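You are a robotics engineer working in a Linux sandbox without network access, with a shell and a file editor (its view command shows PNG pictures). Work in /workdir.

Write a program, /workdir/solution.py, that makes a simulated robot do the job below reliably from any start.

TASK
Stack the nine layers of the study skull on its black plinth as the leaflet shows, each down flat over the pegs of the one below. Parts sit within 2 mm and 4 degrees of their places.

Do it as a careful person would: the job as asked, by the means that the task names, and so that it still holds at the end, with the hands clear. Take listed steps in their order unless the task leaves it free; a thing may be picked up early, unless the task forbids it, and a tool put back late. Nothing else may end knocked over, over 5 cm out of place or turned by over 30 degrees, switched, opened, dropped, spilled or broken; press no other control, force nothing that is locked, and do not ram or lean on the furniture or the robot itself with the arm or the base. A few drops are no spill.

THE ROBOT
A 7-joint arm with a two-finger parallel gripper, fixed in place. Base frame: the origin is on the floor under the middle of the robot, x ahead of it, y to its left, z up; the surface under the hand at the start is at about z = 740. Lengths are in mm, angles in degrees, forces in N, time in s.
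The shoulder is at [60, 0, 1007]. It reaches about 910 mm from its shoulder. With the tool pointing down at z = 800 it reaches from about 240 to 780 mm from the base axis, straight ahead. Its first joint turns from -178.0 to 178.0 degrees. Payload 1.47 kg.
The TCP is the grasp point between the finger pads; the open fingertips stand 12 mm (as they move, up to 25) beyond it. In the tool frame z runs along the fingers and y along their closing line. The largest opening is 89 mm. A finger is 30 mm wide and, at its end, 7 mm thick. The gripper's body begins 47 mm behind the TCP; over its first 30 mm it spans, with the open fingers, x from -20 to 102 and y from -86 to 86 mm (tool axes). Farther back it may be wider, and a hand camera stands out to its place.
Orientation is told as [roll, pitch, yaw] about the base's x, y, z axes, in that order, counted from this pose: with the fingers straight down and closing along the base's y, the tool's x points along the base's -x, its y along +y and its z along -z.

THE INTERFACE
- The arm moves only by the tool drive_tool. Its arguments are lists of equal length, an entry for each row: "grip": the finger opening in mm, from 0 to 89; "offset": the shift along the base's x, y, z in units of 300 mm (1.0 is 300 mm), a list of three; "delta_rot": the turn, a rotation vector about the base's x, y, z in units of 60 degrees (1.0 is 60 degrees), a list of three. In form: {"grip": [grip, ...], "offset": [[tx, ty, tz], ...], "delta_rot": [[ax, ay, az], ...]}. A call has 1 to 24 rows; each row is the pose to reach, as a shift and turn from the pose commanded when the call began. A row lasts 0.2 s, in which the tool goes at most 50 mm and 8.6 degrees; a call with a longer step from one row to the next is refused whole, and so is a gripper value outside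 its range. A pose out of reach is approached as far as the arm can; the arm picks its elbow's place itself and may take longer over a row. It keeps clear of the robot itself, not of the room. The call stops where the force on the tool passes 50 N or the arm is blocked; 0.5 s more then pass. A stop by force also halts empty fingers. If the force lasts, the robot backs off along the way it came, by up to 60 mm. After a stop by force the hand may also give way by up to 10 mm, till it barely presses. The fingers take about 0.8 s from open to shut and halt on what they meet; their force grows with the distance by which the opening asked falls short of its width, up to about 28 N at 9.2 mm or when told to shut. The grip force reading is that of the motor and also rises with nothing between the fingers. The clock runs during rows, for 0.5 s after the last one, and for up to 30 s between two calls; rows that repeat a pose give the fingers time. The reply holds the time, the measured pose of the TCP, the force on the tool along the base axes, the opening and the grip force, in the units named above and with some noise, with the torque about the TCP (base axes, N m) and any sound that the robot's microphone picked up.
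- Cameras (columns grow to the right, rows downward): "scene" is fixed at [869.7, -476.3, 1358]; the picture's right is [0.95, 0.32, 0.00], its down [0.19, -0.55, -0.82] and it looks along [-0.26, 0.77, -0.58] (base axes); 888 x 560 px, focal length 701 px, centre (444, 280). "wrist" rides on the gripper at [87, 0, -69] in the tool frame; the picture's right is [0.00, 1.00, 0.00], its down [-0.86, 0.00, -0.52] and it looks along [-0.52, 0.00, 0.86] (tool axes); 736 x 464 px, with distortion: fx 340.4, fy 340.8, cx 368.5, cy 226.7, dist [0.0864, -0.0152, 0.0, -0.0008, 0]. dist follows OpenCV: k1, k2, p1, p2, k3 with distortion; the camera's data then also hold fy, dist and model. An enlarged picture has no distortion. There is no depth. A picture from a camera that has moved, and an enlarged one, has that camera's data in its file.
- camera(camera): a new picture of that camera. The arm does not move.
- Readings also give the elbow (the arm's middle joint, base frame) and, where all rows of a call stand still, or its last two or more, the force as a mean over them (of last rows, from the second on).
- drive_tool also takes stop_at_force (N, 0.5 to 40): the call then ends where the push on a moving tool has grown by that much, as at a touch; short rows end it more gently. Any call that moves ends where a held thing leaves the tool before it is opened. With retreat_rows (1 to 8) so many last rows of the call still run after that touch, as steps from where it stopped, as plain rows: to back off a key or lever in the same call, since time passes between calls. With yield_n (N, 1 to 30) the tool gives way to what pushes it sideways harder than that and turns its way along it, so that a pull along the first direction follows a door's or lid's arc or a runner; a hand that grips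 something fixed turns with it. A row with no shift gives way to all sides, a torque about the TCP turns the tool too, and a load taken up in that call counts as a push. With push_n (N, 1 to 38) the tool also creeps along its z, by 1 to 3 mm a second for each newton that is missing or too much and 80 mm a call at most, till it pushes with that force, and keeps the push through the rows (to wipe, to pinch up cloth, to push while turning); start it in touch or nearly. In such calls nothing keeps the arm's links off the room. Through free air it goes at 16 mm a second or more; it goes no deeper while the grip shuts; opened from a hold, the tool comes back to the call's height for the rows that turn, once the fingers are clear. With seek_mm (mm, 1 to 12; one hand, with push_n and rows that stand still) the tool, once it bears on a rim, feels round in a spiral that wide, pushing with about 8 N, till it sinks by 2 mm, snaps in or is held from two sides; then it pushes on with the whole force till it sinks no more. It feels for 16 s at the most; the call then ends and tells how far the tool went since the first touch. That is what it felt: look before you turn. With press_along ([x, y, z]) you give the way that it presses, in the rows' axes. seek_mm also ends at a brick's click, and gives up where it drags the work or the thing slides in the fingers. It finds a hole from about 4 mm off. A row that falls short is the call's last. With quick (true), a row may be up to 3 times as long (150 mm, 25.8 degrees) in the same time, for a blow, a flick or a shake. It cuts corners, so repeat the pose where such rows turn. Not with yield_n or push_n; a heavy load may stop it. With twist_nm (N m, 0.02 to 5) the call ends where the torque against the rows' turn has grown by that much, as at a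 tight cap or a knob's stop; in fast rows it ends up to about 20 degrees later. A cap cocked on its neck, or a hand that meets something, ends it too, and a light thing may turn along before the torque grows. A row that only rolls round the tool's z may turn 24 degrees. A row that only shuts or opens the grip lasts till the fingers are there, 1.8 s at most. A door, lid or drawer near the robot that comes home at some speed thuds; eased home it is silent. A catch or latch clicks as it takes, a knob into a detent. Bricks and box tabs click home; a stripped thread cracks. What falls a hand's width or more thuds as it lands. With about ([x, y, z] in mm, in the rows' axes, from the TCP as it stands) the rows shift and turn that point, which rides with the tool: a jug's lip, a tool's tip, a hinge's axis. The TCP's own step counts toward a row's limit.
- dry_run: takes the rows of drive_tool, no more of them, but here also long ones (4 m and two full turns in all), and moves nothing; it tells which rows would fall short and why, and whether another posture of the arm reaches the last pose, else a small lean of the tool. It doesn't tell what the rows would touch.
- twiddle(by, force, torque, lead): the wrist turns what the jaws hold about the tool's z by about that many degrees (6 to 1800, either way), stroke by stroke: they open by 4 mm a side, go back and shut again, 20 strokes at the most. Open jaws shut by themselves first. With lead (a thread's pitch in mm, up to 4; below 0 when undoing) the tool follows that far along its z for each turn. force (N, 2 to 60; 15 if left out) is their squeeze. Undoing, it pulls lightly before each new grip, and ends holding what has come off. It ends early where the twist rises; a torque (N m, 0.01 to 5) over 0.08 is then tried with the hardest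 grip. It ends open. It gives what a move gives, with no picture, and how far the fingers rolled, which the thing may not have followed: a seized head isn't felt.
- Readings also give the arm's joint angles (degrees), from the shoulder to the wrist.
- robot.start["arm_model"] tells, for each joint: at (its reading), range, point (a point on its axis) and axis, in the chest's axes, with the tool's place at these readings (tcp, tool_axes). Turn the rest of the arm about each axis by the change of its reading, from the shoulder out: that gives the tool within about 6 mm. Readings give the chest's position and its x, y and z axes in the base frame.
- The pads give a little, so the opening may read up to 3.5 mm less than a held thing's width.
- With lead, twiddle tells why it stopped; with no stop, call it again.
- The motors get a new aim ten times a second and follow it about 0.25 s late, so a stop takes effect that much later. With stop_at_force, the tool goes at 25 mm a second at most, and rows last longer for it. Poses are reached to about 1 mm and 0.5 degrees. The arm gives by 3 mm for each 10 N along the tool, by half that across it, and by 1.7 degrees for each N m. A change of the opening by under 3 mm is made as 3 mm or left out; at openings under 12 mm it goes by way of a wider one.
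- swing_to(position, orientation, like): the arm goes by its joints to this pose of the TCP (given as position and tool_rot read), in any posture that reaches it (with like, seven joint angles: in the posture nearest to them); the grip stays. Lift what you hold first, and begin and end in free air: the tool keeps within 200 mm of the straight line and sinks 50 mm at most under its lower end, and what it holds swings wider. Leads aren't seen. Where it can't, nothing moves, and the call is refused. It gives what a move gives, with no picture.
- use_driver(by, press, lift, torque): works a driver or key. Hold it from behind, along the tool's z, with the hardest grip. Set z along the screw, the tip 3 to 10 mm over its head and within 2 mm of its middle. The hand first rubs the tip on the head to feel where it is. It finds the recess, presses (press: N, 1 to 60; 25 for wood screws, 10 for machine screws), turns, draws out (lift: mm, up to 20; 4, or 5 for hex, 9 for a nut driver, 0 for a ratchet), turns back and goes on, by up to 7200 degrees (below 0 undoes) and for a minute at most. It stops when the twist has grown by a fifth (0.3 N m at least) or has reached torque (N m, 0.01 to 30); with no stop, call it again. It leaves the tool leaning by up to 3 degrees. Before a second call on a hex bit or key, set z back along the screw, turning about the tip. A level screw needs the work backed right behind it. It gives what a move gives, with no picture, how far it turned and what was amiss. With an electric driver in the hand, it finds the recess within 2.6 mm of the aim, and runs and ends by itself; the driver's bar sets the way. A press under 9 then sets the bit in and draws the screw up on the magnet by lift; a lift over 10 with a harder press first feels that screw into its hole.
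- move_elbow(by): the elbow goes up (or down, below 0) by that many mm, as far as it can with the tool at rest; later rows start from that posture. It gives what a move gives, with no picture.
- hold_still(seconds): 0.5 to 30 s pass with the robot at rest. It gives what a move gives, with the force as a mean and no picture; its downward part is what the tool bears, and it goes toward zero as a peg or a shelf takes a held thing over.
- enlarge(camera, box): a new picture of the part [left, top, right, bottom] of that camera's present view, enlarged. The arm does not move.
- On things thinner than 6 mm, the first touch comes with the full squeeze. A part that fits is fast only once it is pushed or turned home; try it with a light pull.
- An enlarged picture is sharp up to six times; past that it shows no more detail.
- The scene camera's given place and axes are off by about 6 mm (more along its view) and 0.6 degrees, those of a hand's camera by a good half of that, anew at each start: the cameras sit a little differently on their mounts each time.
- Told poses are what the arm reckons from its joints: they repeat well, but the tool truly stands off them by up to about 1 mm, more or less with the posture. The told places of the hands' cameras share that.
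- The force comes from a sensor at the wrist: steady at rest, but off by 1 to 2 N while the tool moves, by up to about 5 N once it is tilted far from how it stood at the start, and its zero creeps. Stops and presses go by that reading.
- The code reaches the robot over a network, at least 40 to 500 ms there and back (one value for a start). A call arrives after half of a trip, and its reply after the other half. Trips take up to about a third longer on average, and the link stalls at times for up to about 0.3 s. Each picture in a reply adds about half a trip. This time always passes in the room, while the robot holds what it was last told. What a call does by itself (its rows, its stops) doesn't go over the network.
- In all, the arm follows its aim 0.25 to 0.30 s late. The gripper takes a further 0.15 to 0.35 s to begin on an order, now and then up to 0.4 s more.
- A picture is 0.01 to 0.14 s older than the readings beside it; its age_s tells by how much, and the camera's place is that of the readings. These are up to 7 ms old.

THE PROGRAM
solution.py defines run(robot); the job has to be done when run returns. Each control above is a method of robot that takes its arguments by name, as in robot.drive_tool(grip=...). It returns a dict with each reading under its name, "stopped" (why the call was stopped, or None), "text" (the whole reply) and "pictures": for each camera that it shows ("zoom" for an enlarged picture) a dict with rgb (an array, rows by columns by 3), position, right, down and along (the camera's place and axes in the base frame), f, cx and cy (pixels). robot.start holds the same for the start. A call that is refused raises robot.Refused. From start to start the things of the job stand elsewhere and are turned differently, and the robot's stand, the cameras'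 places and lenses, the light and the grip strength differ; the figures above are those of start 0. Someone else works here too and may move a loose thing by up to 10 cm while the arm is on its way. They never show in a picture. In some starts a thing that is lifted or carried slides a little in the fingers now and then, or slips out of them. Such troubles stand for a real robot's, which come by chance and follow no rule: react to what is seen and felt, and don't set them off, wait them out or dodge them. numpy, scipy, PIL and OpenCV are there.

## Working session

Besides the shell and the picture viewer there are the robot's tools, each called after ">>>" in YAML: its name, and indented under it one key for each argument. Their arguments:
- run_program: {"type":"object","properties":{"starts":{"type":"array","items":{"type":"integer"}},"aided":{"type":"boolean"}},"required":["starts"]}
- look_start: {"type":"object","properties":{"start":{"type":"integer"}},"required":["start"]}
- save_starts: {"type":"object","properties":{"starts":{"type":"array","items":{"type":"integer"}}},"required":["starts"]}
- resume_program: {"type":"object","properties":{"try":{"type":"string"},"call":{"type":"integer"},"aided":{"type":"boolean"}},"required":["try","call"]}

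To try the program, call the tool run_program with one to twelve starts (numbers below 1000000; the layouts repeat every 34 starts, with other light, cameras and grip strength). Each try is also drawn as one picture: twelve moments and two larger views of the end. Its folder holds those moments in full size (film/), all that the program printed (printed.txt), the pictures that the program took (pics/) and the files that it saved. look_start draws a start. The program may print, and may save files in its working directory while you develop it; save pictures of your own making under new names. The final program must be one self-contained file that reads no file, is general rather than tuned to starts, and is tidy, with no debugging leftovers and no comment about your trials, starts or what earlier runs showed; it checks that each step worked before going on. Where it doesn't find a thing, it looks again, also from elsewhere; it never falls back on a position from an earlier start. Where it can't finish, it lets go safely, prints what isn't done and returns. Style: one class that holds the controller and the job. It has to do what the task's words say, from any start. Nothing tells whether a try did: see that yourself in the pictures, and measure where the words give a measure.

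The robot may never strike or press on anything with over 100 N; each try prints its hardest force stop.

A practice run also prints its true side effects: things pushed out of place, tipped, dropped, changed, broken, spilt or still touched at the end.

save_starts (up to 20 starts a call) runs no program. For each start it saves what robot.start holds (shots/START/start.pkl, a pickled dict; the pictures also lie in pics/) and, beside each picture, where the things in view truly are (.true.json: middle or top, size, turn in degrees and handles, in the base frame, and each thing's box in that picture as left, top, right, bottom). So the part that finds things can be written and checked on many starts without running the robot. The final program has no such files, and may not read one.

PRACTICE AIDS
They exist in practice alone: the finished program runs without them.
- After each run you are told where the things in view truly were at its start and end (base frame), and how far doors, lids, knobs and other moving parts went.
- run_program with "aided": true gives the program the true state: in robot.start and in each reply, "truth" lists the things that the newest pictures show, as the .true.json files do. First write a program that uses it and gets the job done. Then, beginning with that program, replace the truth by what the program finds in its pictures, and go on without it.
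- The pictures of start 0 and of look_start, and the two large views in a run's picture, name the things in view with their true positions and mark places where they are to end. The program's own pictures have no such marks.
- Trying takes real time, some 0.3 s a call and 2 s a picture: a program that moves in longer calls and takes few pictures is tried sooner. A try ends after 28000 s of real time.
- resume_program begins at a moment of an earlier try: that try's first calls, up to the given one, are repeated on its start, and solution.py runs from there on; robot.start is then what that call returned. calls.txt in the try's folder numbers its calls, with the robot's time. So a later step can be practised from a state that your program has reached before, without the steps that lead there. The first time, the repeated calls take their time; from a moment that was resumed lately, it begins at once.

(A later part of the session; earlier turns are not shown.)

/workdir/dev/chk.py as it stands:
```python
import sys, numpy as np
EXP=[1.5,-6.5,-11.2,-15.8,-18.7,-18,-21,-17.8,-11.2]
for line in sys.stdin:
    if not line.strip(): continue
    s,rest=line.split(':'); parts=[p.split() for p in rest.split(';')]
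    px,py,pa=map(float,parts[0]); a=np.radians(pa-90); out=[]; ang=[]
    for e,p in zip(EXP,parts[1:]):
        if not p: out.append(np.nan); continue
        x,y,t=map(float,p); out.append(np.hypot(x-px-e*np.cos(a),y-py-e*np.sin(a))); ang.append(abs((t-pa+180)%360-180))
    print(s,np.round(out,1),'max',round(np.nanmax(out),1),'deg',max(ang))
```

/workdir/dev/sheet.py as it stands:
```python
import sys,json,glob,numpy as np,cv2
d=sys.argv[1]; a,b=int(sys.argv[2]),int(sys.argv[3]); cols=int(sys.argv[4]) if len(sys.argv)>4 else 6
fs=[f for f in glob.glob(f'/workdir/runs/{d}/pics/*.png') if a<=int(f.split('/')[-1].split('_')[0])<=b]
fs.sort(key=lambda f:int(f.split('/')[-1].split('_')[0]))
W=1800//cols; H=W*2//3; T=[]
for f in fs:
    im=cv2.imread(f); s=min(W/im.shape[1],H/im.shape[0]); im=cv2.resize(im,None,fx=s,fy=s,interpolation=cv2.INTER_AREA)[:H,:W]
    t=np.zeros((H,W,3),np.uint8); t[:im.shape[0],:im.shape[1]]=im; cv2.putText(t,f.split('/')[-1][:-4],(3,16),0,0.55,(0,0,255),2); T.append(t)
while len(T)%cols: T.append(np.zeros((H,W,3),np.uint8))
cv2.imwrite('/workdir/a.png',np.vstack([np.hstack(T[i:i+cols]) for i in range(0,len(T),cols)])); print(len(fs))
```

>>> run_program:
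  starts: [262,263,264,265,266,267,268,269,270,271,284,288]

```text
start 262: the program ran to its end; ended at 474 s after 238 calls; force stops 0; side effects: none; picture: runs/040_start262/film.png
truly, at the start (base frame, mm): skull plinth middle [618.0, 262.0, 751.0], turned -52.0 degrees; chin layer middle [629.0, 48.0, 757.0], turned 46.0 degrees; lower teeth layer middle [565.0, 474.0, 757.0], turned -62.0 degrees; upper teeth layer middle [865.0, 85.0, 757.0], turned 119.0 degrees; cheek layer middle [766.0, 181.0, 757.0], turned -44.0 degrees; eye layer middle [438.0, 301.0, 757.0], turned -52.0 degrees; brow layer middle [727.0, -31.0, 757.0], turned -44.0 degrees; forehead layer middle [439.0, 606.0, 757.0], turned -105.0 degrees; dome layer middle [230.0, 442.0, 754.0], turned -87.0 degrees; crown layer middle [376.0, 467.0, 762.0], turned -49.0 degrees; skull board middle [420.0, 427.0, 744.0], turned -49.0 degrees; yellow t-shirt middle [246.0, 718.0, 775.0], its own corners (two of the hem, then the upper outer ends) [[186.0, 743.0, 741.0], [255.0, 740.0, 741.0], [311.0, 637.0, 742.0], [235.0, 673.0, 741.0]], the middle of its top edge [242.0, 692.0, 817.0], 17% lying open
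truly, at the end (base frame, mm): skull plinth middle [618.0, 262.0, 751.0], turned -52.0 degrees; chin layer middle [616.0, 261.0, 765.0], turned -52.0 degrees; lower teeth layer middle [622.0, 266.0, 776.0], turned -51.0 degrees; upper teeth layer middle [626.0, 269.0, 787.0], turned -52.0 degrees; cheek layer middle [630.0, 272.0, 799.0], turned -51.0 degrees; eye layer middle [632.0, 274.0, 810.0], turned -51.0 degrees; brow layer middle [631.0, 273.0, 821.0], turned -52.0 degrees; forehead layer middle [634.0, 275.0, 832.0], turned -52.0 degrees; dome layer middle [632.0, 273.0, 842.0], turned -51.0 degrees; crown layer middle [626.0, 269.0, 860.0], turned -51.0 degrees; skull leaflet middle [818.0, 499.0, 873.0], turned -44.0 degrees; layer board middle [748.0, 76.0, 744.0], turned -44.0 degrees; skull board middle [420.0, 427.0, 744.0], turned -49.0 degrees
Trouble: the lower teeth layer has slipped out of the fingers.
Trouble: the lower teeth layer has slipped out of the fingers.
All nine layers are stacked.

start 263: the program ran to its end; ended at 516 s after 257 calls; force stops 0; side effects: none; picture: runs/040_start263/film.png
truly, at the start (base frame, mm): skull plinth middle [547.0, 351.0, 751.0], turned -39.0 degrees; chin layer middle [547.0, 101.0, 757.0], turned -42.0 degrees; lower teeth layer middle [420.0, 485.0, 757.0], turned -46.0 degrees; upper teeth layer middle [750.0, 150.0, 757.0], turned -42.0 degrees; cheek layer middle [694.0, 251.0, 757.0], turned -46.0 degrees; eye layer middle [305.0, 349.0, 757.0], turned -179.0 degrees; brow layer middle [653.0, 23.0, 757.0], turned -105.0 degrees; forehead layer middle [404.0, 660.0, 755.0], turned -5.0 degrees; dome layer middle [143.0, 464.0, 756.0], turned 157.0 degrees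; crown layer middle [276.0, 549.0, 762.0], turned -63.0 degrees; skull board middle [317.0, 468.0, 744.0], turned -46.0 degrees
truly, at the end (base frame, mm): skull plinth middle [538.0, 348.0, 751.0], turned -40.0 degrees; chin layer middle [537.0, 347.0, 765.0], turned -40.0 degrees; lower teeth layer middle [542.0, 353.0, 776.0], turned -40.0 degrees; upper teeth layer middle [545.0, 357.0, 787.0], turned -40.0 degrees; cheek layer middle [548.0, 360.0, 799.0], turned -40.0 degrees; eye layer middle [550.0, 363.0, 810.0], turned -40.0 degrees; brow layer middle [549.0, 362.0, 821.0], turned -40.0 degrees; forehead layer middle [552.0, 364.0, 832.0], turned -40.0 degrees; dome layer middle [550.0, 361.0, 842.0], turned -39.0 degrees; crown layer middle [545.0, 356.0, 860.0], turned -39.0 degrees; skull leaflet middle [723.0, 531.0, 873.0], turned -54.0 degrees; layer board middle [650.0, 127.0, 744.0], turned -42.0 degrees; skull board middle [317.0, 468.0, 744.0], turned -46.0 degrees
Trouble: the arm did not get to its goal (it fell short).
All nine layers are stacked.

start 264: the program ran to its end; ended at 476 s after 230 calls; force stops 0; side effects: none; picture: runs/040_start264/film.png
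truly, at the start (base frame, mm): skull plinth middle [533.0, -147.0, 751.0], turned -93.0 degrees; chin layer middle [392.0, -311.0, 757.0], turned -90.0 degrees; lower teeth layer middle [588.0, 55.0, 757.0], turned -98.0 degrees; upper teeth layer middle [640.0, -459.0, 757.0], turned 174.0 degrees; cheek layer middle [615.0, -317.0, 757.0], turned -92.0 degrees; eye layer middle [409.0, 26.0, 757.0], turned -98.0 degrees; brow layer middle [374.0, -450.0, 757.0], turned 163.0 degrees; forehead layer middle [667.0, 224.0, 757.0], turned -153.0 degrees; dome layer middle [348.0, 247.0, 756.0], turned 80.0 degrees; crown layer middle [523.0, 210.0, 762.0], turned -165.0 degrees; skull board middle [512.0, 126.0, 744.0], turned -98.0 degrees
truly, at the end (base frame, mm): skull plinth middle [527.0, -141.0, 751.0], turned -95.0 degrees; chin layer middle [525.0, -141.0, 765.0], turned -95.0 degrees; lower teeth layer middle [533.0, -142.0, 776.0], turned -95.0 degrees; upper teeth layer middle [537.0, -142.0, 787.0], turned -95.0 degrees; cheek layer middle [542.0, -142.0, 799.0], turned -95.0 degrees; eye layer middle [545.0, -142.0, 810.0], turned -95.0 degrees; brow layer middle [544.0, -142.0, 821.0], turned -95.0 degrees; forehead layer middle [547.0, -142.0, 832.0], turned -95.0 degrees; dome layer middle [544.0, -142.0, 842.0], turned -94.0 degrees; crown layer middle [537.0, -142.0, 860.0], turned -93.0 degrees; skull leaflet middle [840.0, -146.0, 873.0], turned -83.0 degrees; layer board middle [480.0, -370.0, 744.0], turned -90.0 degrees; skull board middle [512.0, 126.0, 744.0], turned -98.0 degrees
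All nine layers are stacked.

start 265: the program ran to its end; ended at 544 s after 263 calls; force stops 0; side effects: none; picture: runs/040_start265/film.png
truly, at the start (base frame, mm): skull plinth middle [520.0, 146.0, 751.0], turned 129.0 degrees; chin layer middle [643.0, 60.0, 757.0], turned -49.0 degrees; lower teeth layer middle [479.0, 399.0, 757.0], turned -47.0 degrees; upper teeth layer middle [850.0, 84.0, 757.0], turned -49.0 degrees; cheek layer middle [776.0, 175.0, 757.0], turned -49.0 degrees; eye layer middle [392.0, 278.0, 757.0], turned 46.0 degrees; brow layer middle [730.0, -54.0, 757.0], turned 150.0 degrees; forehead layer middle [392.0, 582.0, 755.0], turned 33.0 degrees; dome layer middle [246.0, 344.0, 756.0], turned -47.0 degrees; crown layer middle [301.0, 520.0, 754.0], turned -37.0 degrees; skull board middle [375.0, 384.0, 744.0], turned -47.0 degrees
truly, at the end (base frame, mm): skull plinth middle [520.0, 146.0, 751.0], turned 129.0 degrees; chin layer middle [521.0, 146.0, 765.0], turned 129.0 degrees; lower teeth layer middle [515.0, 141.0, 776.0], turned 129.0 degrees; upper teeth layer middle [511.0, 138.0, 787.0], turned 129.0 degrees; cheek layer middle [507.0, 135.0, 799.0], turned 129.0 degrees; eye layer middle [505.0, 133.0, 810.0], turned 129.0 degrees; brow layer middle [506.0, 134.0, 821.0], turned 129.0 degrees; forehead layer middle [503.0, 132.0, 832.0], turned 129.0 degrees; dome layer middle [506.0, 134.0, 842.0], turned 130.0 degrees; crown layer middle [511.0, 139.0, 860.0], turned 130.0 degrees; layer board middle [748.0, 73.0, 744.0], turned -49.0 degrees; skull board middle [375.0, 384.0, 744.0], turned -47.0 degrees
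All nine layers are stacked.

start 266: the program ran to its end; ended at 460 s after 229 calls; force stops 0; side effects: none; picture: runs/040_start266/film.png
truly, at the start (base frame, mm): skull plinth middle [520.0, 237.0, 751.0], turned -57.0 degrees; chin layer middle [577.0, 65.0, 757.0], turned -45.0 degrees; lower teeth layer middle [489.0, 443.0, 757.0], turned 156.0 degrees; upper teeth layer middle [783.0, 103.0, 757.0], turned -45.0 degrees; cheek layer middle [702.0, 189.0, 757.0], turned -45.0 degrees; eye layer middle [344.0, 315.0, 757.0], turned -128.0 degrees; brow layer middle [658.0, -21.0, 757.0], turned -45.0 degrees; forehead layer middle [361.0, 629.0, 754.0], turned 97.0 degrees; dome layer middle [148.0, 414.0, 754.0], turned 38.0 degrees; crown layer middle [249.0, 445.0, 762.0], turned 139.0 degrees; skull board middle [339.0, 410.0, 744.0], turned -45.0 degrees; layer board middle [681.0, 85.0, 744.0], turned -45.0 degrees; skull leaflet middle [801.0, 461.0, 873.0], turned -54.0 degrees
truly, at the end (base frame, mm): skull plinth middle [520.0, 237.0, 751.0], turned -57.0 degrees; chin layer middle [518.0, 236.0, 765.0], turned -56.0 degrees; lower teeth layer middle [525.0, 241.0, 776.0], turned -56.0 degrees; upper teeth layer middle [529.0, 244.0, 787.0], turned -57.0 degrees; cheek layer middle [534.0, 246.0, 799.0], turned -56.0 degrees; eye layer middle [536.0, 248.0, 810.0], turned -56.0 degrees; brow layer middle [535.0, 248.0, 821.0], turned -56.0 degrees; forehead layer middle [538.0, 249.0, 832.0], turned -56.0 degrees; dome layer middle [535.0, 248.0, 842.0], turned -56.0 degrees; crown layer middle [529.0, 244.0, 860.0], turned -56.0 degrees; layer board middle [681.0, 85.0, 744.0], turned -45.0 degrees;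 skull board middle [339.0, 410.0, 744.0], turned -45.0 degrees; skull leaflet middle [801.0, 461.0, 873.0], turned -54.0 degrees
Trouble: the chin layer has slipped out of the fingers.
All nine layers are stacked.

start 267: the program ran to its end; ended at 635 s after 307 calls; force stops 0; side effects: none; picture: runs/040_start267/film.png
truly, at the start (base frame, mm): skull plinth middle [390.0, -94.0, 751.0], turned 92.0 degrees; chin layer middle [319.0, -256.0, 757.0], turned 96.0 degrees; lower teeth layer middle [594.0, 104.0, 757.0], turned 16.0 degrees; upper teeth layer middle [550.0, -389.0, 757.0], turned 8.0 degrees; cheek layer middle [523.0, -255.0, 757.0], turned -89.0 degrees; eye layer middle [323.0, 69.0, 757.0], turned 121.0 degrees; brow layer middle [349.0, -408.0, 757.0], turned -110.0 degrees; forehead layer middle [527.0, 266.0, 757.0], turned 165.0 degrees; dome layer middle [306.0, 217.0, 756.0], turned -90.0 degrees; crown layer middle [339.0, 309.0, 754.0], turned -65.0 degrees; skull board middle [427.0, 157.0, 744.0], turned -90.0 degrees; yellow t-shirt middle [532.0, 484.0, 775.0], its own corners (two of the hem, then the upper outer ends) [[507.0, 544.0, 741.0], [554.0, 493.0, 741.0], [520.0, 381.0, 742.0], [492.0, 460.0, 741.0]], the middle of its top edge [511.0, 468.0, 817.0], 17% lying open; skull leaflet middle [783.0, -72.0, 873.0], turned -86.0 degrees
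truly, at the end (base frame, mm): skull plinth middle [375.0, -93.0, 751.0], turned 93.0 degrees; chin layer middle [376.0, -93.0, 765.0], turned 93.0 degrees; lower teeth layer middle [369.0, -94.0, 776.0], turned 92.0 degrees; upper teeth layer middle [364.0, -95.0, 787.0], turned 92.0 degrees; cheek layer middle [359.0, -95.0, 799.0], turned 92.0 degrees; eye layer middle [356.0, -95.0, 810.0], turned 92.0 degrees; brow layer middle [357.0, -95.0, 821.0], turned 92.0 degrees; forehead layer middle [353.0, -94.0, 832.0], turned 93.0 degrees; dome layer middle [357.0, -95.0, 842.0], turned 93.0 degrees; crown layer middle [364.0, -94.0, 860.0], turned 93.0 degrees; layer board middle [435.0, -315.0, 744.0], turned -89.0 degrees; skull board middle [427.0, 157.0, 744.0], turned -90.0 degrees
Trouble: the lower teeth layer does not lie flat in its place.
All nine layers are stacked.

start 268: the program ran to its end; ended at 614 s after 296 calls; force stops 0; side effects: none; picture: runs/040_start268/film.png
truly, at the start (base frame, mm): skull plinth middle [570.0, 303.0, 751.0], turned 144.0 degrees; chin layer middle [568.0, 57.0, 757.0], turned -45.0 degrees; lower teeth layer middle [451.0, 421.0, 757.0], turned 160.0 degrees; upper teeth layer middle [852.0, 134.0, 757.0], turned 21.0 degrees; cheek layer middle [692.0, 182.0, 757.0], turned -45.0 degrees; eye layer middle [244.0, 330.0, 757.0], turned 71.0 degrees; brow layer middle [647.0, -55.0, 757.0], turned 43.0 degrees; forehead layer middle [416.0, 629.0, 754.0], turned 1.0 degrees; dome layer middle [147.0, 424.0, 754.0], turned -36.0 degrees; crown layer middle [275.0, 514.0, 762.0], turned 80.0 degrees; layer board middle [672.0, 78.0, 744.0], turned -45.0 degrees
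truly, at the end (base frame, mm): skull plinth middle [570.0, 303.0, 751.0], turned 144.0 degrees; chin layer middle [571.0, 304.0, 765.0], turned 145.0 degrees; lower teeth layer middle [566.0, 297.0, 776.0], turned 145.0 degrees; upper teeth layer middle [563.0, 293.0, 787.0], turned 144.0 degrees; cheek layer middle [561.0, 290.0, 799.0], turned 144.0 degrees; eye layer middle [559.0, 287.0, 810.0], turned 144.0 degrees; brow layer middle [560.0, 288.0, 821.0], turned 144.0 degrees; forehead layer middle [558.0, 286.0, 832.0], turned 144.0 degrees; dome layer middle [560.0, 289.0, 842.0], turned 144.0 degrees; crown layer middle [564.0, 294.0, 860.0], turned 144.0 degrees; skull leaflet middle [712.0, 490.0, 873.0], turned -38.0 degrees; layer board middle [672.0, 78.0, 744.0], turned -45.0 degrees; skull board middle [337.0, 424.0, 744.0], turned -45.0 degrees
All nine layers are stacked.

start 269: the program ran to its end; ended at 570 s after 244 calls; force stops 0; side effects: none; picture: runs/040_start269/film.png
truly, at the start (base frame, mm): skull plinth middle [487.0, -296.0, 751.0], turned 90.0 degrees; chin layer middle [432.0, -488.0, 757.0], turned -86.0 degrees; lower teeth layer middle [557.0, -132.0, 757.0], turned 136.0 degrees; upper teeth layer middle [611.0, -595.0, 757.0], turned -86.0 degrees; cheek layer middle [607.0, -477.0, 757.0], turned -86.0 degrees; eye layer middle [385.0, -131.0, 757.0], turned 32.0 degrees; brow layer middle [435.0, -606.0, 757.0], turned -86.0 degrees; forehead layer middle [671.0, 36.0, 755.0], turned -18.0 degrees; dome layer middle [347.0, 15.0, 756.0], turned 106.0 degrees; crown layer middle [483.0, 79.0, 760.0], turned 110.0 degrees; skull board middle [473.0, -50.0, 744.0], turned -96.0 degrees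; layer board middle [523.0, -542.0, 744.0], turned -86.0 degrees
truly, at the end (base frame, mm): skull plinth middle [487.0, -296.0, 751.0], turned 90.0 degrees; chin layer middle [489.0, -295.0, 765.0], turned 90.0 degrees; lower teeth layer middle [481.0, -296.0, 776.0], turned 90.0 degrees; upper teeth layer middle [476.0, -296.0, 787.0], turned 90.0 degrees; cheek layer middle [471.0, -296.0, 799.0], turned 90.0 degrees; eye layer middle [468.0, -296.0, 810.0], turned 90.0 degrees; brow layer middle [469.0, -296.0, 821.0], turned 90.0 degrees; forehead layer middle [466.0, -295.0, 832.0], turned 90.0 degrees; dome layer middle [469.0, -295.0, 842.0], turned 91.0 degrees; crown layer middle [477.0, -295.0, 860.0], turned 91.0 degrees; skull board middle [473.0, -50.0, 744.0], turned -96.0 degrees; layer board middle [523.0, -542.0, 744.0], turned -86.0 degrees; skull leaflet middle [840.0, -298.0, 873.0], turned -86.0 degrees
All nine layers are stacked.

start 270: the program ran to its end; ended at 634 s after 313 calls; force stops 0; side effects: none; picture: runs/040_start270/film.png
truly, at the start (base frame, mm): skull plinth middle [507.0, -283.0, 751.0], turned -12.0 degrees; chin layer middle [358.0, -463.0, 757.0], turned -89.0 degrees; lower teeth layer middle [562.0, -83.0, 757.0], turned 106.0 degrees; upper teeth layer middle [597.0, -597.0, 757.0], turned -10.0 degrees; cheek layer middle [534.0, -459.0, 757.0], turned -89.0 degrees; eye layer middle [400.0, -71.0, 757.0], turned -81.0 degrees; brow layer middle [356.0, -580.0, 757.0], turned -89.0 degrees; forehead layer middle [547.0, 105.0, 757.0], turned -88.0 degrees; dome layer middle [299.0, 80.0, 756.0], turned 83.0 degrees; crown layer middle [430.0, 111.0, 759.0], turned 150.0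 degrees; skull board middle [429.0, -27.0, 744.0], turned -85.0 degrees; yellow t-shirt middle [532.0, 284.0, 775.0], its own corners (two of the hem, then the upper outer ends) [[507.0, 344.0, 741.0], [554.0, 293.0, 741.0], [520.0, 181.0, 742.0], [492.0, 260.0, 741.0]], the middle of its top edge [511.0, 268.0, 817.0], 17% lying open
truly, at the end (base frame, mm): skull plinth middle [507.0, -283.0, 751.0], turned -12.0 degrees; chin layer middle [506.0, -284.0, 765.0], turned -12.0 degrees; lower teeth layer middle [507.0, -277.0, 776.0], turned -12.0 degrees; upper teeth layer middle [508.0, -272.0, 787.0], turned -12.0 degrees; cheek layer middle [509.0, -267.0, 799.0], turned -13.0 degrees; eye layer middle [510.0, -265.0, 810.0], turned -12.0 degrees; brow layer middle [510.0, -266.0, 821.0], turned -12.0 degrees; forehead layer middle [511.0, -263.0, 832.0], turned -12.0 degrees; dome layer middle [510.0, -266.0, 842.0], turned -11.0 degrees; crown layer middle [509.0, -272.0, 860.0], turned -11.0 degrees; skull leaflet middle [781.0, -271.0, 873.0], turned -92.0 degrees; layer board middle [447.0, -520.0, 744.0], turned -89.0 degrees; skull board middle [429.0, -27.0, 744.0], turned -85.0 degrees
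Trouble: the brow layer has slipped out of the fingers.
All nine layers are stacked.

start 271: the program ran to its end; ended at 536 s after 267 calls; force stops 0; side effects: none; picture: runs/040_start271/film.png
truly, at the start (base frame, mm): skull plinth middle [574.0, 352.0, 751.0], turned 152.0 degrees; chin layer middle [532.0, 93.0, 757.0], turned -45.0 degrees; lower teeth layer middle [434.0, 498.0, 757.0], turned 5.0 degrees; upper teeth layer middle [794.0, 155.0, 757.0], turned 66.0 degrees; cheek layer middle [657.0, 217.0, 757.0], turned -45.0 degrees; eye layer middle [291.0, 283.0, 757.0], turned 151.0 degrees; brow layer middle [665.0, 16.0, 757.0], turned 155.0 degrees; forehead layer middle [338.0, 665.0, 754.0], turned 65.0 degrees; dome layer middle [133.0, 452.0, 755.0], turned 54.0 degrees; crown layer middle [244.0, 493.0, 762.0], turned -176.0 degrees; skull board middle [304.0, 445.0, 744.0], turned -45.0 degrees
truly, at the end (base frame, mm): skull plinth middle [574.0, 352.0, 751.0], turned 152.0 degrees; chin layer middle [575.0, 354.0, 765.0], turned 152.0 degrees; lower teeth layer middle [571.0, 347.0, 776.0], turned 152.0 degrees; upper teeth layer middle [569.0, 344.0, 787.0], turned 152.0 degrees; cheek layer middle [567.0, 340.0, 799.0], turned 152.0 degrees; eye layer middle [565.0, 337.0, 810.0], turned 151.0 degrees; brow layer middle [566.0, 339.0, 821.0], turned 150.0 degrees; forehead layer middle [564.0, 336.0, 832.0], turned 150.0 degrees; dome layer middle [565.0, 339.0, 842.0], turned 150.0 degrees; crown layer middle [569.0, 344.0, 860.0], turned 151.0 degrees; skull leaflet middle [721.0, 537.0, 873.0], turned -46.0 degrees; layer board middle [636.0, 113.0, 744.0], turned -45.0 degrees; skull board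 middle [304.0, 445.0, 744.0], turned -45.0 degrees
Trouble: the dome layer does not lie flat in its place.
All nine layers are stacked.

start 284: the program ran to its end; ended at 538 s after 236 calls; force stops 0; side effects: none; picture: runs/040_start284/film.png
truly, at the start (base frame, mm): skull plinth middle [361.0, -228.0, 751.0], turned -86.0 degrees; chin layer middle [379.0, -405.0, 757.0], turned -92.0 degrees; lower teeth layer middle [558.0, -84.0, 757.0], turned -31.0 degrees; upper teeth layer middle [584.0, -544.0, 757.0], turned 179.0 degrees; cheek layer middle [555.0, -411.0, 757.0], turned -92.0 degrees; eye layer middle [418.0, -24.0, 757.0], turned -5.0 degrees; brow layer middle [371.0, -523.0, 757.0], turned -92.0 degrees; forehead layer middle [606.0, 130.0, 754.0], turned -93.0 degrees; dome layer middle [308.0, 59.0, 756.0], turned -90.0 degrees; crown layer middle [415.0, 164.0, 754.0], turned -71.0 degrees; skull board middle [430.0, 0.0, 744.0], turned -90.0 degrees; skull leaflet middle [767.0, -315.0, 873.0], turned -93.0 degrees; layer board middle [465.0, -467.0, 744.0], turned -92.0 degrees
truly, at the end (base frame, mm): skull plinth middle [357.0, -219.0, 751.0], turned -88.0 degrees; chin layer middle [355.0, -219.0, 765.0], turned -88.0 degrees; lower teeth layer middle [362.0, -219.0, 776.0], turned -88.0 degrees; upper teeth layer middle [367.0, -219.0, 787.0], turned -88.0 degrees; cheek layer middle [372.0, -218.0, 799.0], turned -88.0 degrees; eye layer middle [375.0, -218.0, 810.0], turned -88.0 degrees; brow layer middle [374.0, -218.0, 821.0], turned -88.0 degrees; forehead layer middle [377.0, -218.0, 832.0], turned -88.0 degrees; dome layer middle [374.0, -218.0, 842.0], turned -88.0 degrees; crown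 layer middle [367.0, -219.0, 860.0], turned -87.0 degrees; skull board middle [430.0, 0.0, 744.0], turned -90.0 degrees; layer board middle [465.0, -467.0, 744.0], turned -92.0 degrees
Trouble: the brow layer has slipped out of the fingers.
All nine layers are stacked.

start 288: the program ran to its end; ended at 514 s after 254 calls; force stops 0; side effects: none; picture: runs/040_start288/film.png
truly, at the start (base frame, mm): skull plinth middle [583.0, 328.0, 751.0], turned -137.0 degrees; chin layer middle [576.0, 62.0, 757.0], turned -49.0 degrees; lower teeth layer middle [475.0, 459.0, 757.0], turned 118.0 degrees; upper teeth layer middle [783.0, 85.0, 757.0], turned -49.0 degrees; cheek layer middle [709.0, 177.0, 757.0], turned -49.0 degrees; eye layer middle [356.0, 210.0, 754.0], turned -61.0 degrees; brow layer middle [658.0, -56.0, 757.0], turned -20.0 degrees; forehead layer middle [361.0, 577.0, 757.0], turned 159.0 degrees; dome layer middle [238.0, 491.0, 755.0], turned -177.0 degrees; crown layer middle [394.0, 352.0, 762.0], turned -27.0 degrees; skull board middle [339.0, 410.0, 744.0], turned -45.0 degrees; yellow t-shirt middle [175.0, 718.0, 775.0], its own corners (two of the hem, then the upper outer ends) [[115.0, 743.0, 741.0], [184.0, 740.0, 741.0], [240.0, 637.0, 742.0], [164.0, 673.0, 741.0]], the middle of its top edge [172.0, 692.0, 817.0], 17% lying open
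truly, at the end (base frame, mm): skull plinth middle [583.0, 328.0, 751.0], turned -137.0 degrees; chin layer middle [582.0, 329.0, 765.0], turned -137.0 degrees; lower teeth layer middle [588.0, 323.0, 776.0], turned -137.0 degrees; upper teeth layer middle [591.0, 320.0, 787.0], turned -137.0 degrees; cheek layer middle [595.0, 317.0, 799.0], turned -137.0 degrees; eye layer middle [597.0, 314.0, 810.0], turned -137.0 degrees; brow layer middle [596.0, 315.0, 821.0], turned -137.0 degrees; forehead layer middle [598.0, 313.0, 832.0], turned -137.0 degrees; dome layer middle [596.0, 315.0, 842.0], turned -137.0 degrees; crown layer middle [591.0, 321.0, 860.0], turned -136.0 degrees; skull leaflet middle [711.0, 537.0, 873.0], turned -37.0 degrees; layer board middle [681.0, 75.0, 744.0], turned -49.0 degrees; skull board middle [339.0, 410.0, 744.0], turned -45.0 degrees
All nine layers are stacked.
```

```bash
cd /workdir && python3 dev/chk.py <<'E'
262: 618 262 -52;616 261 -52;622 266 -51;626 269 -52;630 272 -51;632 274 -51;631 273 -52;634 275 -52;632 273 -51;626 269 -51
263: 538 348 -40;537 347 -40;542 353 -40;545 357 -40;548 360 -40;550 363 -40;549 362 -40;552 364 -40;550 361 -39;545 356 -39
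264: 527 -141 -95;525 -141 -95;533 -142 -95;537 -142 -95;542 -142 -95;545 -142 -95;544 -142 -95;547 -142 -95;544 -142 -94;537 -142 -93
265: 520 146 129;521 146 129;515 141 129;511 138 129;507 135 129;505 133 129;506 134 129;503 132 129;506 134 130;511 139 130
266: 520 237 -57;518 236 -56;525 241 -56;529 244 -57;534 246 -56;536 248 -56;535 248 -56;538 249 -56;535 248 -56;529 244 -56
267: 375 -93 93;376 -93 93;369 -94 92;364 -95 92;359 -95 92;356 -95 92;357 -95 92;353 -94 93;357 -95 93;364 -94 93
268: 570 303 144;571 304 145;566 297 145;563 293 144;561 290 144;559 287 144;560 288 144;558 286 144;560 289 144;564 294 144
269: 487 -296 90;489 -295 90;481 -296 90;476 -296 90;471 -296 90;468 -296 90;469 -296 90;466 -295 90;469 -295 91;477 -295 91
270: 507 -283 -12;506 -284 -12;507 -277 -12;508 -272 -12;509 -267 -13;510 -265 -12;510 -266 -12;511 -263 -12;510 -266 -11;509 -272 -11
271: 574 352 152;575 354 152;571 347 152;569 344 152;567 340 152;565 337 151;566 339 150;564 336 150;565 339 150;569 344 151
284: 357 -219 -88;355 -219 -88;362 -219 -88;367 -219 -88;372 -218 -88;375 -218 -88;374 -218 -88;377 -218 -88;374 -218 -88;367 -219 -87
288: 583 328 -137;582 329 -137;588 323 -137;591 320 -137;595 317 -137;597 314 -137;596 315 -137;598 313 -137;596 315 -137;591 321 -136
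E
cat > dev/seq.py <<'E'
import sys,glob
for d in sys.argv[1:]:
    t0=0; s=''
    for l in open(f'runs/{d}/calls.txt'):
        n,t,_,k=l.split()[:4]; t=float(t); dt=t-t0; t0=t
        if int(n)%20==0: s+=f' <{n}>'
        s+= 'E' if k=='enlarge' else ('.' if dt<6.2 else f'({n}:{dt:.0f})') if k=='drive_tool' else k[0].upper()
    print(d,s,'\n')
E
python3 dev/seq.py 040_start263 040_start264 040_start267 040_start284 040_start271
```

```text
262 [0.8 1.1 0.8 0.5 0.9 1.2 0.6 0.  0.8] max 1.2 deg 1.0
263 [0.2 0.2 0.5 0.2 0.7 0.6 0.5 0.8 0.6] max 0.8 deg 1.0
264 [0.5 0.6 1.2 0.8 0.9 1.1 1.2 0.9 1.2] max 1.2 deg 2.0
265 [1.  0.9 1.  1.3 1.3 0.7 1.  0.8 0.3] max 1.3 deg 1.0
266 [0.8 0.6 1.  0.8 0.9 1.2 0.7 1.3 1. ] max 1.3 deg 1.0
267 [0.5 0.8 1.4 1.2 1.1 1.1 1.  1.1 0.5] max 1.4 deg 1.0
268 [0.2 0.8 1.  0.4 0.9 0.7 0.3 0.6 0.6] max 1.0 deg 1.0
269 [1.1 0.5 0.2 0.2 0.3 0.  1.  1.  1.6] max 1.6 deg 1.0
270 [0.8 1.4 1.3 1.4 0.9 1.  0.7 0.8 0.3] max 1.4 deg 1.0
271 [0.7 0.7 1.9 2.  1.5 2.9 2.5 2.8 1.9] max 2.9 deg 2.0
284 [0.5 1.5 1.3 0.9 0.8 1.1 1.  0.9 1.3] max 1.5 deg 1.0
288 [0.1 0.6 0.4 1.3 1.3 0.7 0.8 0.9 1.2] max 1.3 deg 1.0
040_start263 ...E.E(7:7)E(9:6)E.E.E.E..E <20>.E..E.E.E.E.....EE.E <40>...(43:13)....E.E.....EE.E <60>.......E.E.....EE.E. <80>......E.E.........E. <100>E.........E.E.....EE <120>.E.......E(130:7).E......E <140>E.E.......E.E....... <160>..E.E.........E.S.E. <180>....EE.E.......E.E.. <200>...EE.E.......E.E... <220>...EE.E........E.E.. <240>...EE.......E.E.E. 

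040_start264 ..S..E.E.E(11:7)E(13:6)E(15:6).E(18:7). <20>E.E.E.E..E.E..E.E... <40>..EE.E...(49:16).....E.E.. <60>...EE.E.......E(75:6)E... <80>...EE.E.......E.S.E. <100>....EE.E.......E.E.. <120>...EE.E.......E(135:7)E... <140>..EE.E.......E(154:7).E... <160>..EE.E.......E.E.... <180>.....E(186:6).E......EE.E. <200>......E..E......EE.. <220>.....E.E.E. 

040_start267 ..S..E.E.E(11:7)E(13:7)E(15:7).E.. <20>E(21:7).E.E.E..E.E..E.E.. <40>...EE.E...(50:17).....E(57:6).E <60>.....EE.E...(72:17).....E. <80>.E.E(84:10)E.....EE.E..... <100>..E.E.....EE.E...... <120>.E(122:6).E......EE.E..... <140>..E.S.E.....EE.E.... <160>...E.E.........E.E.. <180>.......E.E.........E <200>(200:6).E......EE.E....... <220>E.E.....EE.E.......E <240>.E.........E.E...... <260>...E(264:6).E......EE.E... <280>....E.E......EE..... <300>..E.E.E. 

040_start284 ...E.E(7:7)E(9:8)E(11:8).E(14:7).E.E. <20>E.E..E.E..E.E.....EE <40>.E...(45:14).....E.E.....E <60>E.E.......E(71:7).E...... <80>.....E......EE.E.... <100>...E.S.E.....EE.E... <120>....E.E.....EE.E.... <140>...E.E.......E.S.E.. <160>...EE.E.......E(175:7).E.. <180>...EE.E.......E(195:6)E... <200>..EE.E.......E(214:7).E... <220>..EE.......E.E.E. 

040_start271 ...E.E(7:7)E(9:7)E.E.E.E..E <20>.E..E..E......EE.E.. <40>.....E..E..E.E...... <60>EE.E........E.E..... <80>EE.E.......E.E...... <100>EE.E........E.E..... <120>....E.E.....EE.E.... <140>...E.E.....EE.E..... <160>..E.E............E.. <180>....EE.E.......E(196:6).E. <200>.....EE.E........... <220>.E..E.E(227:10)E.....EE.E.. <240>.....E.E.....EE..... <260>..E.E.E. 
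```

```bash
cd /workdir && cat > solution.py <<'E'
def run(robot):
    print(' | '.join(l for l in robot.start['text'].split('\n') if not l.startswith(('chest','elbow','joints allow'))))
E
sed -n 34,52p runs/040_start264/calls.txt | tr '\n' ';'; echo; sed -n 30,46p runs/040_start284/calls.txt | tr '\n' ';'; echo; sed -n 28,46p runs/040_start263/calls.txt | tr '\n' ';'; echo;  sed -n 36,74p runs/040_start267/calls.txt | tr '\n' ';'; echo; grep -c SEEK runs/02[3-7]_*/trace.txt runs/033*/trace.txt | grep -v ":0"; for d in runs/03[45]_*; do python3 dev/seq.py ${d#runs/} | grep -o "EE.E\.\.\.\?([0-9:]*)" | sed "s|^|$d |"; done
```

```text
34 87.0 s enlarge;35 91.0 s drive_tool;36 91.2 s enlarge;37 92.9 s drive_tool;38 96.5 s drive_tool;39 98.5 s drive_tool;40 100.5 s drive_tool;41 103.2 s drive_tool;42 103.3 s enlarge;43 103.6 s enlarge;44 105.9 s drive_tool;45 106.0 s enlarge;46 107.7 s drive_tool;47 110.3 s drive_tool;48 111.7 s drive_tool;49 127.4 s drive_tool;50 129.3 s drive_tool;51 131.6 s drive_tool;52 133.9 s drive_tool;
30 86.8 s enlarge;31 90.3 s drive_tool;32 90.6 s enlarge;33 92.5 s drive_tool;34 96.3 s drive_tool;35 98.3 s drive_tool;36 100.4 s drive_tool;37 102.9 s drive_tool;38 103.3 s enlarge;39 103.8 s enlarge;40 106.2 s drive_tool;41 106.6 s enlarge;42 108.5 s drive_tool;43 111.0 s drive_tool;44 112.4 s drive_tool;45 126.9 s drive_tool;46 129.0 s drive_tool;
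28 67.2 s enlarge;29 70.4 s drive_tool;30 70.5 s enlarge;31 72.2 s drive_tool;32 76.0 s drive_tool;33 78.0 s drive_tool;34 79.9 s drive_tool;35 82.6 s drive_tool;36 82.8 s enlarge;37 83.1 s enlarge;38 85.4 s drive_tool;39 85.5 s enlarge;40 87.2 s drive_tool;41 89.8 s drive_tool;42 91.5 s drive_tool;43 104.2 s drive_tool;44 106.0 s drive_tool;45 108.3 s drive_tool;46 110.2 s drive_tool;
36 94.3 s drive_tool;37 94.4 s enlarge;38 96.0 s drive_tool;39 99.6 s drive_tool;40 101.6 s drive_tool;41 103.5 s drive_tool;42 106.1 s drive_tool;43 106.2 s enlarge;44 106.4 s enlarge;45 108.8 s drive_tool;46 108.9 s enlarge;47 110.4 s drive_tool;48 113.3 s drive_tool;49 114.8 s drive_tool;50 132.1 s drive_tool;51 133.7 s drive_tool;52 136.0 s drive_tool;53 137.8 s drive_tool;54 139.6 s drive_tool;55 141.9 s drive_tool;56 142.0 s enlarge;57 148.4 s drive_tool;58 150.0 s drive_tool;59 150.1 s enlarge;60 151.7 s drive_tool;61 155.4 s drive_tool;62 156.6 s drive_tool;63 158.4 s drive_tool;64 163.1 s drive_tool;65 163.2 s enlarge;66 163.4 s enlarge;67 165.6 s drive_tool;68 165.7 s enlarge;69 167.3 s drive_tool;70 169.5 s drive_tool;71 170.8 s drive_tool;72 188.1 s drive_tool;73 190.3 s drive_tool;74 192.5 s drive_tool;
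runs/023_start14/trace.txt:1
runs/023_start3/trace.txt:1
runs/024_start13/trace.txt:1
runs/024_start16/trace.txt:1
runs/024_start4/trace.txt:1
runs/025_start23/trace.txt:2
runs/027_start110/trace.txt:1
runs/033_start226/trace.txt:3
runs/035_start250 EE.E...(47:15)
```

>>> resume_program:
  try: "040_start264"
  call: 46

```text
start 264: the program ran to its end; ended at 108 s after 0 calls; force stops 0; side effects: ls layer1 is still touched; picture: runs/041_start264/film.png
truly, at the start (base frame, mm): skull plinth middle [533.0, -147.0, 751.0], turned -93.0 degrees; chin layer middle [392.0, -311.0, 757.0], turned -90.0 degrees; lower teeth layer middle [588.0, 55.0, 757.0], turned -98.0 degrees; upper teeth layer middle [640.0, -459.0, 757.0], turned 174.0 degrees; cheek layer middle [615.0, -317.0, 757.0], turned -92.0 degrees; eye layer middle [409.0, 26.0, 757.0], turned -98.0 degrees; brow layer middle [374.0, -450.0, 757.0], turned 163.0 degrees; forehead layer middle [667.0, 224.0, 757.0], turned -153.0 degrees; dome layer middle [348.0, 247.0, 756.0], turned 80.0 degrees; crown layer middle [523.0, 210.0, 762.0], turned -165.0 degrees; skull board middle [512.0, 126.0, 744.0], turned -98.0 degrees
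truly, at the end (base frame, mm): skull plinth middle [533.0, -147.0, 751.0], turned -93.0 degrees; chin layer middle [532.0, -148.0, 777.0], turned -93.0 degrees; upper teeth layer middle [640.0, -459.0, 757.0], turned 174.0 degrees; cheek layer middle [615.0, -317.0, 757.0], turned -92.0 degrees; eye layer middle [409.0, 26.0, 757.0], turned -98.0 degrees; brow layer middle [374.0, -450.0, 757.0], turned 163.0 degrees; forehead layer middle [667.0, 224.0, 757.0], turned -153.0 degrees; layer board middle [480.0, -370.0, 744.0], turned -90.0 degrees; skull board middle [512.0, 126.0, 744.0], turned -98.0 degrees; skull leaflet middle [840.0, -146.0, 873.0], turned -83.0 degrees
clock: 107.7 | position: [518.2, -148.4, 788.9] | tool_rot: [-0.5, -0.1, 176.7] | force: [-0.2, -0.4, -0.4] | mean force: [-0.13, -0.37, -0.56] | wrist_torque: [0.06, -0.02, 0.01] | gripper_width: 72.4 | finger_force: 27.5 | joint angles: [-36.4, 19.6, 18.4, 125.4, -9.4, 36.6, -8.0]
```

>>> resume_program:
  try: "040_start264"
  call: 48

```text
start 264: the program ran to its end; ended at 112 s after 0 calls; force stops 0; side effects: ls layer1 is still touched; picture: runs/042_start264/film.png
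truly, at the start (base frame, mm): skull plinth middle [533.0, -147.0, 751.0], turned -93.0 degrees; chin layer middle [392.0, -311.0, 757.0], turned -90.0 degrees; lower teeth layer middle [588.0, 55.0, 757.0], turned -98.0 degrees; upper teeth layer middle [640.0, -459.0, 757.0], turned 174.0 degrees; cheek layer middle [615.0, -317.0, 757.0], turned -92.0 degrees; eye layer middle [409.0, 26.0, 757.0], turned -98.0 degrees; brow layer middle [374.0, -450.0, 757.0], turned 163.0 degrees; forehead layer middle [667.0, 224.0, 757.0], turned -153.0 degrees; dome layer middle [348.0, 247.0, 756.0], turned 80.0 degrees; crown layer middle [523.0, 210.0, 762.0], turned -165.0 degrees; skull board middle [512.0, 126.0, 744.0], turned -98.0 degrees
truly, at the end (base frame, mm): skull plinth middle [533.0, -147.0, 751.0], turned -93.0 degrees; chin layer middle [532.0, -148.0, 770.0], turned -93.0 degrees; upper teeth layer middle [640.0, -459.0, 757.0], turned 174.0 degrees; cheek layer middle [615.0, -317.0, 757.0], turned -92.0 degrees; eye layer middle [409.0, 26.0, 757.0], turned -98.0 degrees; brow layer middle [374.0, -450.0, 757.0], turned 163.0 degrees; forehead layer middle [667.0, 224.0, 757.0], turned -153.0 degrees; layer board middle [480.0, -370.0, 744.0], turned -90.0 degrees; skull board middle [512.0, 126.0, 744.0], turned -98.0 degrees; skull leaflet middle [840.0, -146.0, 873.0], turned -83.0 degrees
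clock: 111.7 | position: [518.1, -147.7, 782.5] | tool_rot: [-0.4, 0.0, 176.8] | force: [-2.9, 1.3, 1.3] | wrist_torque: [0.04, 0.03, 0.01] | gripper_width: 72.4 | finger_force: 27.3 | joint angles: [-35.9, 20.3, 17.9, 125.7, -10.0, 35.4, -7.7] | stopped in row 4: the force on the tool changed by as much as was asked; the commanded pose now lies on the row's line, as far along as the tool got
```

```bash
cd /workdir && for f in runs/02[3-7]_*/trace.txt runs/033*/trace.txt; do grep -B6 "^SEEK" $f | grep -v "^ feel" | sed -e 's/ q \[[^]]*\]//' -e 's/the force on the tool changed.*//' -e 's/mean force.*\]//' -e "s|^|${f:5:3}${f:14:3} |" | cut -c1-260; done
```

```text
02314/    . 45 drive 4 114.9 [490.0, -185.6, 790.6] [0.1, 0.1, 179.6] F [0.0, 0.0, -0.5] w 71.5 ff 27.7  
02314/    . 46 drive 19 117.5 [490.2, -185.2, 784.1] [0.1, 0.1, 179.6] F [-0.8, 0.3, -0.5] w 71.5 ff 27.2 stopped in row 9: 
02314/    . 47 drive 14 119.2 [490.2, -185.3, 784.1] [0.1, 0.1, 179.6] F [-0.2, 0.1, -0.5] w 71.5 ff 27.2 stopped in row 5: 
02314/    . 48 drive 2 122.1 [488.7, -184.9, 777.9] [0.2, 0.1, 179.6] F [-0.1, 0.0, 0.2] w 71.5 ff 27.0 stopped in row 2: it sank and bears again, or is held from two sides; the commanded pose is now the measured one  stopped in row 2: it sank and bears again,
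02314/ SEEK ['the tool went since the first touch: [-1.2, 0.4, -5.7]'] stopped in row 2: it sank and bears again, or is held from two sides; the commanded pose is now the measured one
0233/t    T moved plinth [539.0, -184.0, 751.0] -10.0 -> [538.0, -187.0, 751.0] -10.0 0
0233/t    T moved chin [539.0, -186.0, 765.0] -10.0 -> [538.0, -189.0, 765.0] -10.0 0
0233/t    T moved lower teeth [541.0, -178.0, 776.0] -10.0 -> [539.0, -182.0, 776.0] -9.0 0
0233/t    T moved upper teeth [542.0, -173.0, 787.0] -10.0 -> [540.0, -177.0, 787.0] -9.0 0
0233/t    T moved cheek [542.0, -168.0, 799.0] -10.0 -> [541.0, -173.0, 799.0] -9.0 0
0233/t    T moved eye [543.0, -165.0, 810.0] -9.0 -> [541.0, -170.0, 810.0] -9.0 0
0233/t SEEK ['the tool went since the first touch: [-2.9, -4.9, 0.0]'] None
02413/    . 209 drive 4 484.8 [489.4, 277.6, 851.2] [0.1, 0.1, -115.0] F [0.2, 0.1, 0.1] w 14.0 ff 27.7  
02413/    . 210 drive 18 487.4 [490.0, 278.1, 846.7] [0.1, 0.1, -115.0] F [0.2, 0.2, 0.6] w 14.4 ff 27.7 stopped in row 9: 
02413/    . 211 drive 15 489.4 [489.5, 278.1, 845.8] [0.6, 0.1, -114.9] F [0.0, -0.1, 0.7] w 14.4 ff 28.0 stopped in row 6: 
02413/    . 212 drive 2 506.7 [493.4, 280.5, 840.4] [-0.4, 0.2, -115.2] F [-2.2, 0.6, 7.3] w 14.4 ff 27.4  
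02413/ SEEK ['the tool went since the first touch: [3.7, 2.3, -5.1]'] None
02416/    . 100 drive 19 202.5 [571.8, 329.8, 829.1] [0.0, 0.4, 133.3] F [0.2, 0.3, 0.8] w 14.0 ff 27.7 stopped in row 8: 
02416/    . 101 drive 15 204.1 [571.7, 330.1, 829.2] [0.4, 0.2, 133.3] F [0.1, 0.0, 1.1] w 14.0 ff 27.7 stopped in row 5: 
02416/    . 102 drive 2 211.9 [570.1, 323.9, 821.7] [0.2, -0.3, 132.0] F [0.2, -0.2, 0.4] w 14.0 ff 27.8 stopped in row 2: it sank and bears again, or is held from two sides; the commanded pose is now the measured one  stopped in row 2: it sank and bears again
02416/    T moved upper teeth [590.0, 320.0, 787.0] -137.0 -> [592.0, 322.0, 787.0] -137.0 0
02416/ SEEK ['the tool went since the first touch: [-1.3, -6.2, -7.1]'] stopped in row 2: it sank and bears again, or is held from two sides; the commanded pose is now the measured one
0244/t    . 188 drive 4 451.8 [468.3, 179.4, 842.4] [0.0, -0.2, -175.2] F [0.1, 0.1, -0.1] w 13.9 ff 27.7  
0244/t    . 189 drive 18 454.2 [468.6, 179.6, 838.8] [0.0, -0.1, -175.2] F [0.1, 0.1, 0.6] w 13.9 ff 27.7 stopped in row 7: 
0244/t    . 190 drive 15 455.9 [468.7, 179.7, 838.9] [0.0, -0.1, -175.3] F [-0.4, -0.2, 0.8] w 13.9 ff 27.8 stopped in row 4: 
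0244/t    . 191 drive 2 463.7 [468.0, 174.2, 832.0] [0.0, -0.3, -175.3] F [-0.2, -0.1, 0.9] w 13.9 ff 28.1 stopped in row 2: it sank and bears again, or is held from two sides; the commanded pose is now the measured one  stopped in row 2: it sank and bears aga
0244/t SEEK ['the tool went since the first touch: [-1.1, -5.7, -6.9]'] stopped in row 2: it sank and bears again, or is held from two sides; the commanded pose is now the measured one
02523/    . 48 drive 19 138.3 [475.4, -129.6, 782.7] [0.3, 0.1, 173.9] F [0.3, -0.1, 0.1] w 71.4 ff 27.4 stopped in row 8: 
02523/    . 49 drive 13 140.0 [475.4, -129.6, 782.7] [0.3, 0.1, 173.9] F [0.2, 0.3, 0.4] w 71.4 ff 27.7 stopped in row 3: 
02523/    . 50 drive 2 154.2 [466.5, -124.8, 777.3] [0.7, -0.1, 172.4] F [-0.4, -5.8, 7.0] w 71.8 ff 27.5  
02523/    T moved plinth [491.0, -131.0, 751.0] -96.0 -> [482.0, -127.0, 751.0] -97.0 0
02523/ SEEK ['the tool went since the first touch: [-8.9, 4.8, -5.3]'] None
02523/ --
02523/    T moved chin [480.0, -127.0, 765.0] -97.0 -> [477.0, -126.0, 765.0] -97.0 0
02523/    T moved lower teeth [488.0, -128.0, 776.0] -97.0 -> [485.0, -128.0, 776.0] -97.0 0
02523/    T moved upper teeth [492.0, -129.0, 787.0] -97.0 -> [489.0, -128.0, 787.0] -97.0 0
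02523/    T moved cheek [496.0, -129.0, 799.0] -97.0 -> [493.0, -129.0, 799.0] -97.0 0
02523/    T moved eye [499.0, -129.0, 810.0] -97.0 -> [496.0, -130.0, 810.0] -97.0 0
02523/    T moved brow [498.0, -129.0, 821.0] -97.0 -> [495.0, -130.0, 821.0] -97.0 0
02523/ SEEK ['the tool went since the first touch: [-3.9, -1.4, -0.1]'] None
027110    . 48 drive 18 121.2 [497.5, -106.1, 780.6] [0.2, -0.1, -163.9] F [-0.6, 0.4, 0.4] w 71.6 ff 27.6 stopped in row 11: 
027110    . 49 drive 11 122.6 [497.5, -106.1, 780.6] [0.2, -0.1, -163.9] F [-0.3, 0.6, 0.4] w 71.6 ff 27.5 stopped in row 3: 
027110    . 50 drive 2 136.4 [487.3, -106.4, 777.6] [0.2, -0.1, -165.8] F [0.7, -5.5, 7.9] w 72.0 ff 28.4  
027110    T moved plinth [512.0, -101.0, 751.0] -74.0 -> [503.0, -103.0, 751.0] -76.0 0
027110 SEEK ['the tool went since the first touch: [-10.3, -0.2, -2.9]'] None
033226    . 115 drive 4 295.8 [514.2, -234.7, 821.8] [0.6, 0.2, 159.5] F [0.1, -0.2, -1.0] w 14.0 ff 27.1  
033226    . 116 drive 19 298.3 [514.4, -234.8, 816.9] [0.6, 0.1, 159.5] F [0.0, 0.2, 0.4] w 14.0 ff 27.1 stopped in row 8: 
033226    . 117 drive 15 300.2 [515.2, -233.7, 817.0] [0.4, -0.3, 159.5] F [0.1, -0.2, 0.3] w 14.0 ff 26.8 stopped in row 5: 
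033226    . 118 drive 2 305.1 [512.5, -233.5, 810.0] [0.4, -0.2, 159.4] F [-0.3, 0.2, 0.7] w 14.0 ff 26.8 stopped in row 2: it sank and bears again, or is held from two sides; the commanded pose is now the measured one  stopped in row 2: it sank and bears agai
033226 SEEK ['the tool went since the first touch: [-3.0, 0.6, -7.0]'] stopped in row 2: it sank and bears again, or is held from two sides; the commanded pose is now the measured one
033226 --
033226    . 138 drive 4 347.4 [513.6, -233.8, 832.6] [-0.2, 0.1, 159.5] F [0.3, -0.1, -0.7] w 14.0 ff 26.9  
033226    . 139 drive 19 350.0 [513.9, -234.1, 828.2] [-0.2, 0.1, 159.5] F [0.3, 0.1, 0.4] w 14.0 ff 27.0 stopped in row 9: 
033226    . 140 drive 15 351.8 [514.2, -234.3, 828.1] [-0.3, 0.1, 159.5] F [0.1, 0.3, 0.5] w 14.0 ff 27.4 stopped in row 5: 
033226    . 141 drive 2 357.1 [511.4, -233.4, 820.8] [-0.2, 0.0, 159.5] F [0.3, 0.2, -0.1] w 14.0 ff 27.3 stopped in row 2: it sank and bears again, or is held from two sides; the commanded pose is now the measured one  stopped in row 2: it sank and bears agai
033226 SEEK ['the tool went since the first touch: [-2.8, 0.6, -7.0]'] stopped in row 2: it sank and bears again, or is held from two sides; the commanded pose is now the measured one
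033226 --
033226    . 200 drive 4 497.2 [517.9, -235.7, 854.8] [-0.1, 0.1, 159.8] F [0.3, 0.2, -0.6] w 14.0 ff 27.0  
033226    . 201 drive 18 499.6 [517.7, -234.8, 850.7] [-0.1, 0.0, 159.8] F [-0.1, 0.0, 0.5] w 14.0 ff 27.0 stopped in row 8: 
033226    . 202 drive 15 501.6 [518.2, -234.8, 850.6] [-0.1, 0.0, 159.8] F [-0.3, 0.2, 0.4] w 14.0 ff 26.4 stopped in row 5: 
033226    . 203 drive 2 506.8 [515.5, -234.6, 843.7] [0.2, 0.1, 159.4] F [0.0, 0.3, 0.1] w 14.0 ff 27.3 stopped in row 2: it sank and bears again, or is held from two sides; the commanded pose is now the measured one  stopped in row 2: it sank and bears again,
033226 SEEK ['the tool went since the first touch: [-3.1, 0.6, -7.0]'] stopped in row 2: it sank and bears again, or is held from two sides; the commanded pose is now the measured one
```

```bash
cd /workdir && python3 dev/sheet.py 040_start271 100 320 9
```

```text
45
```

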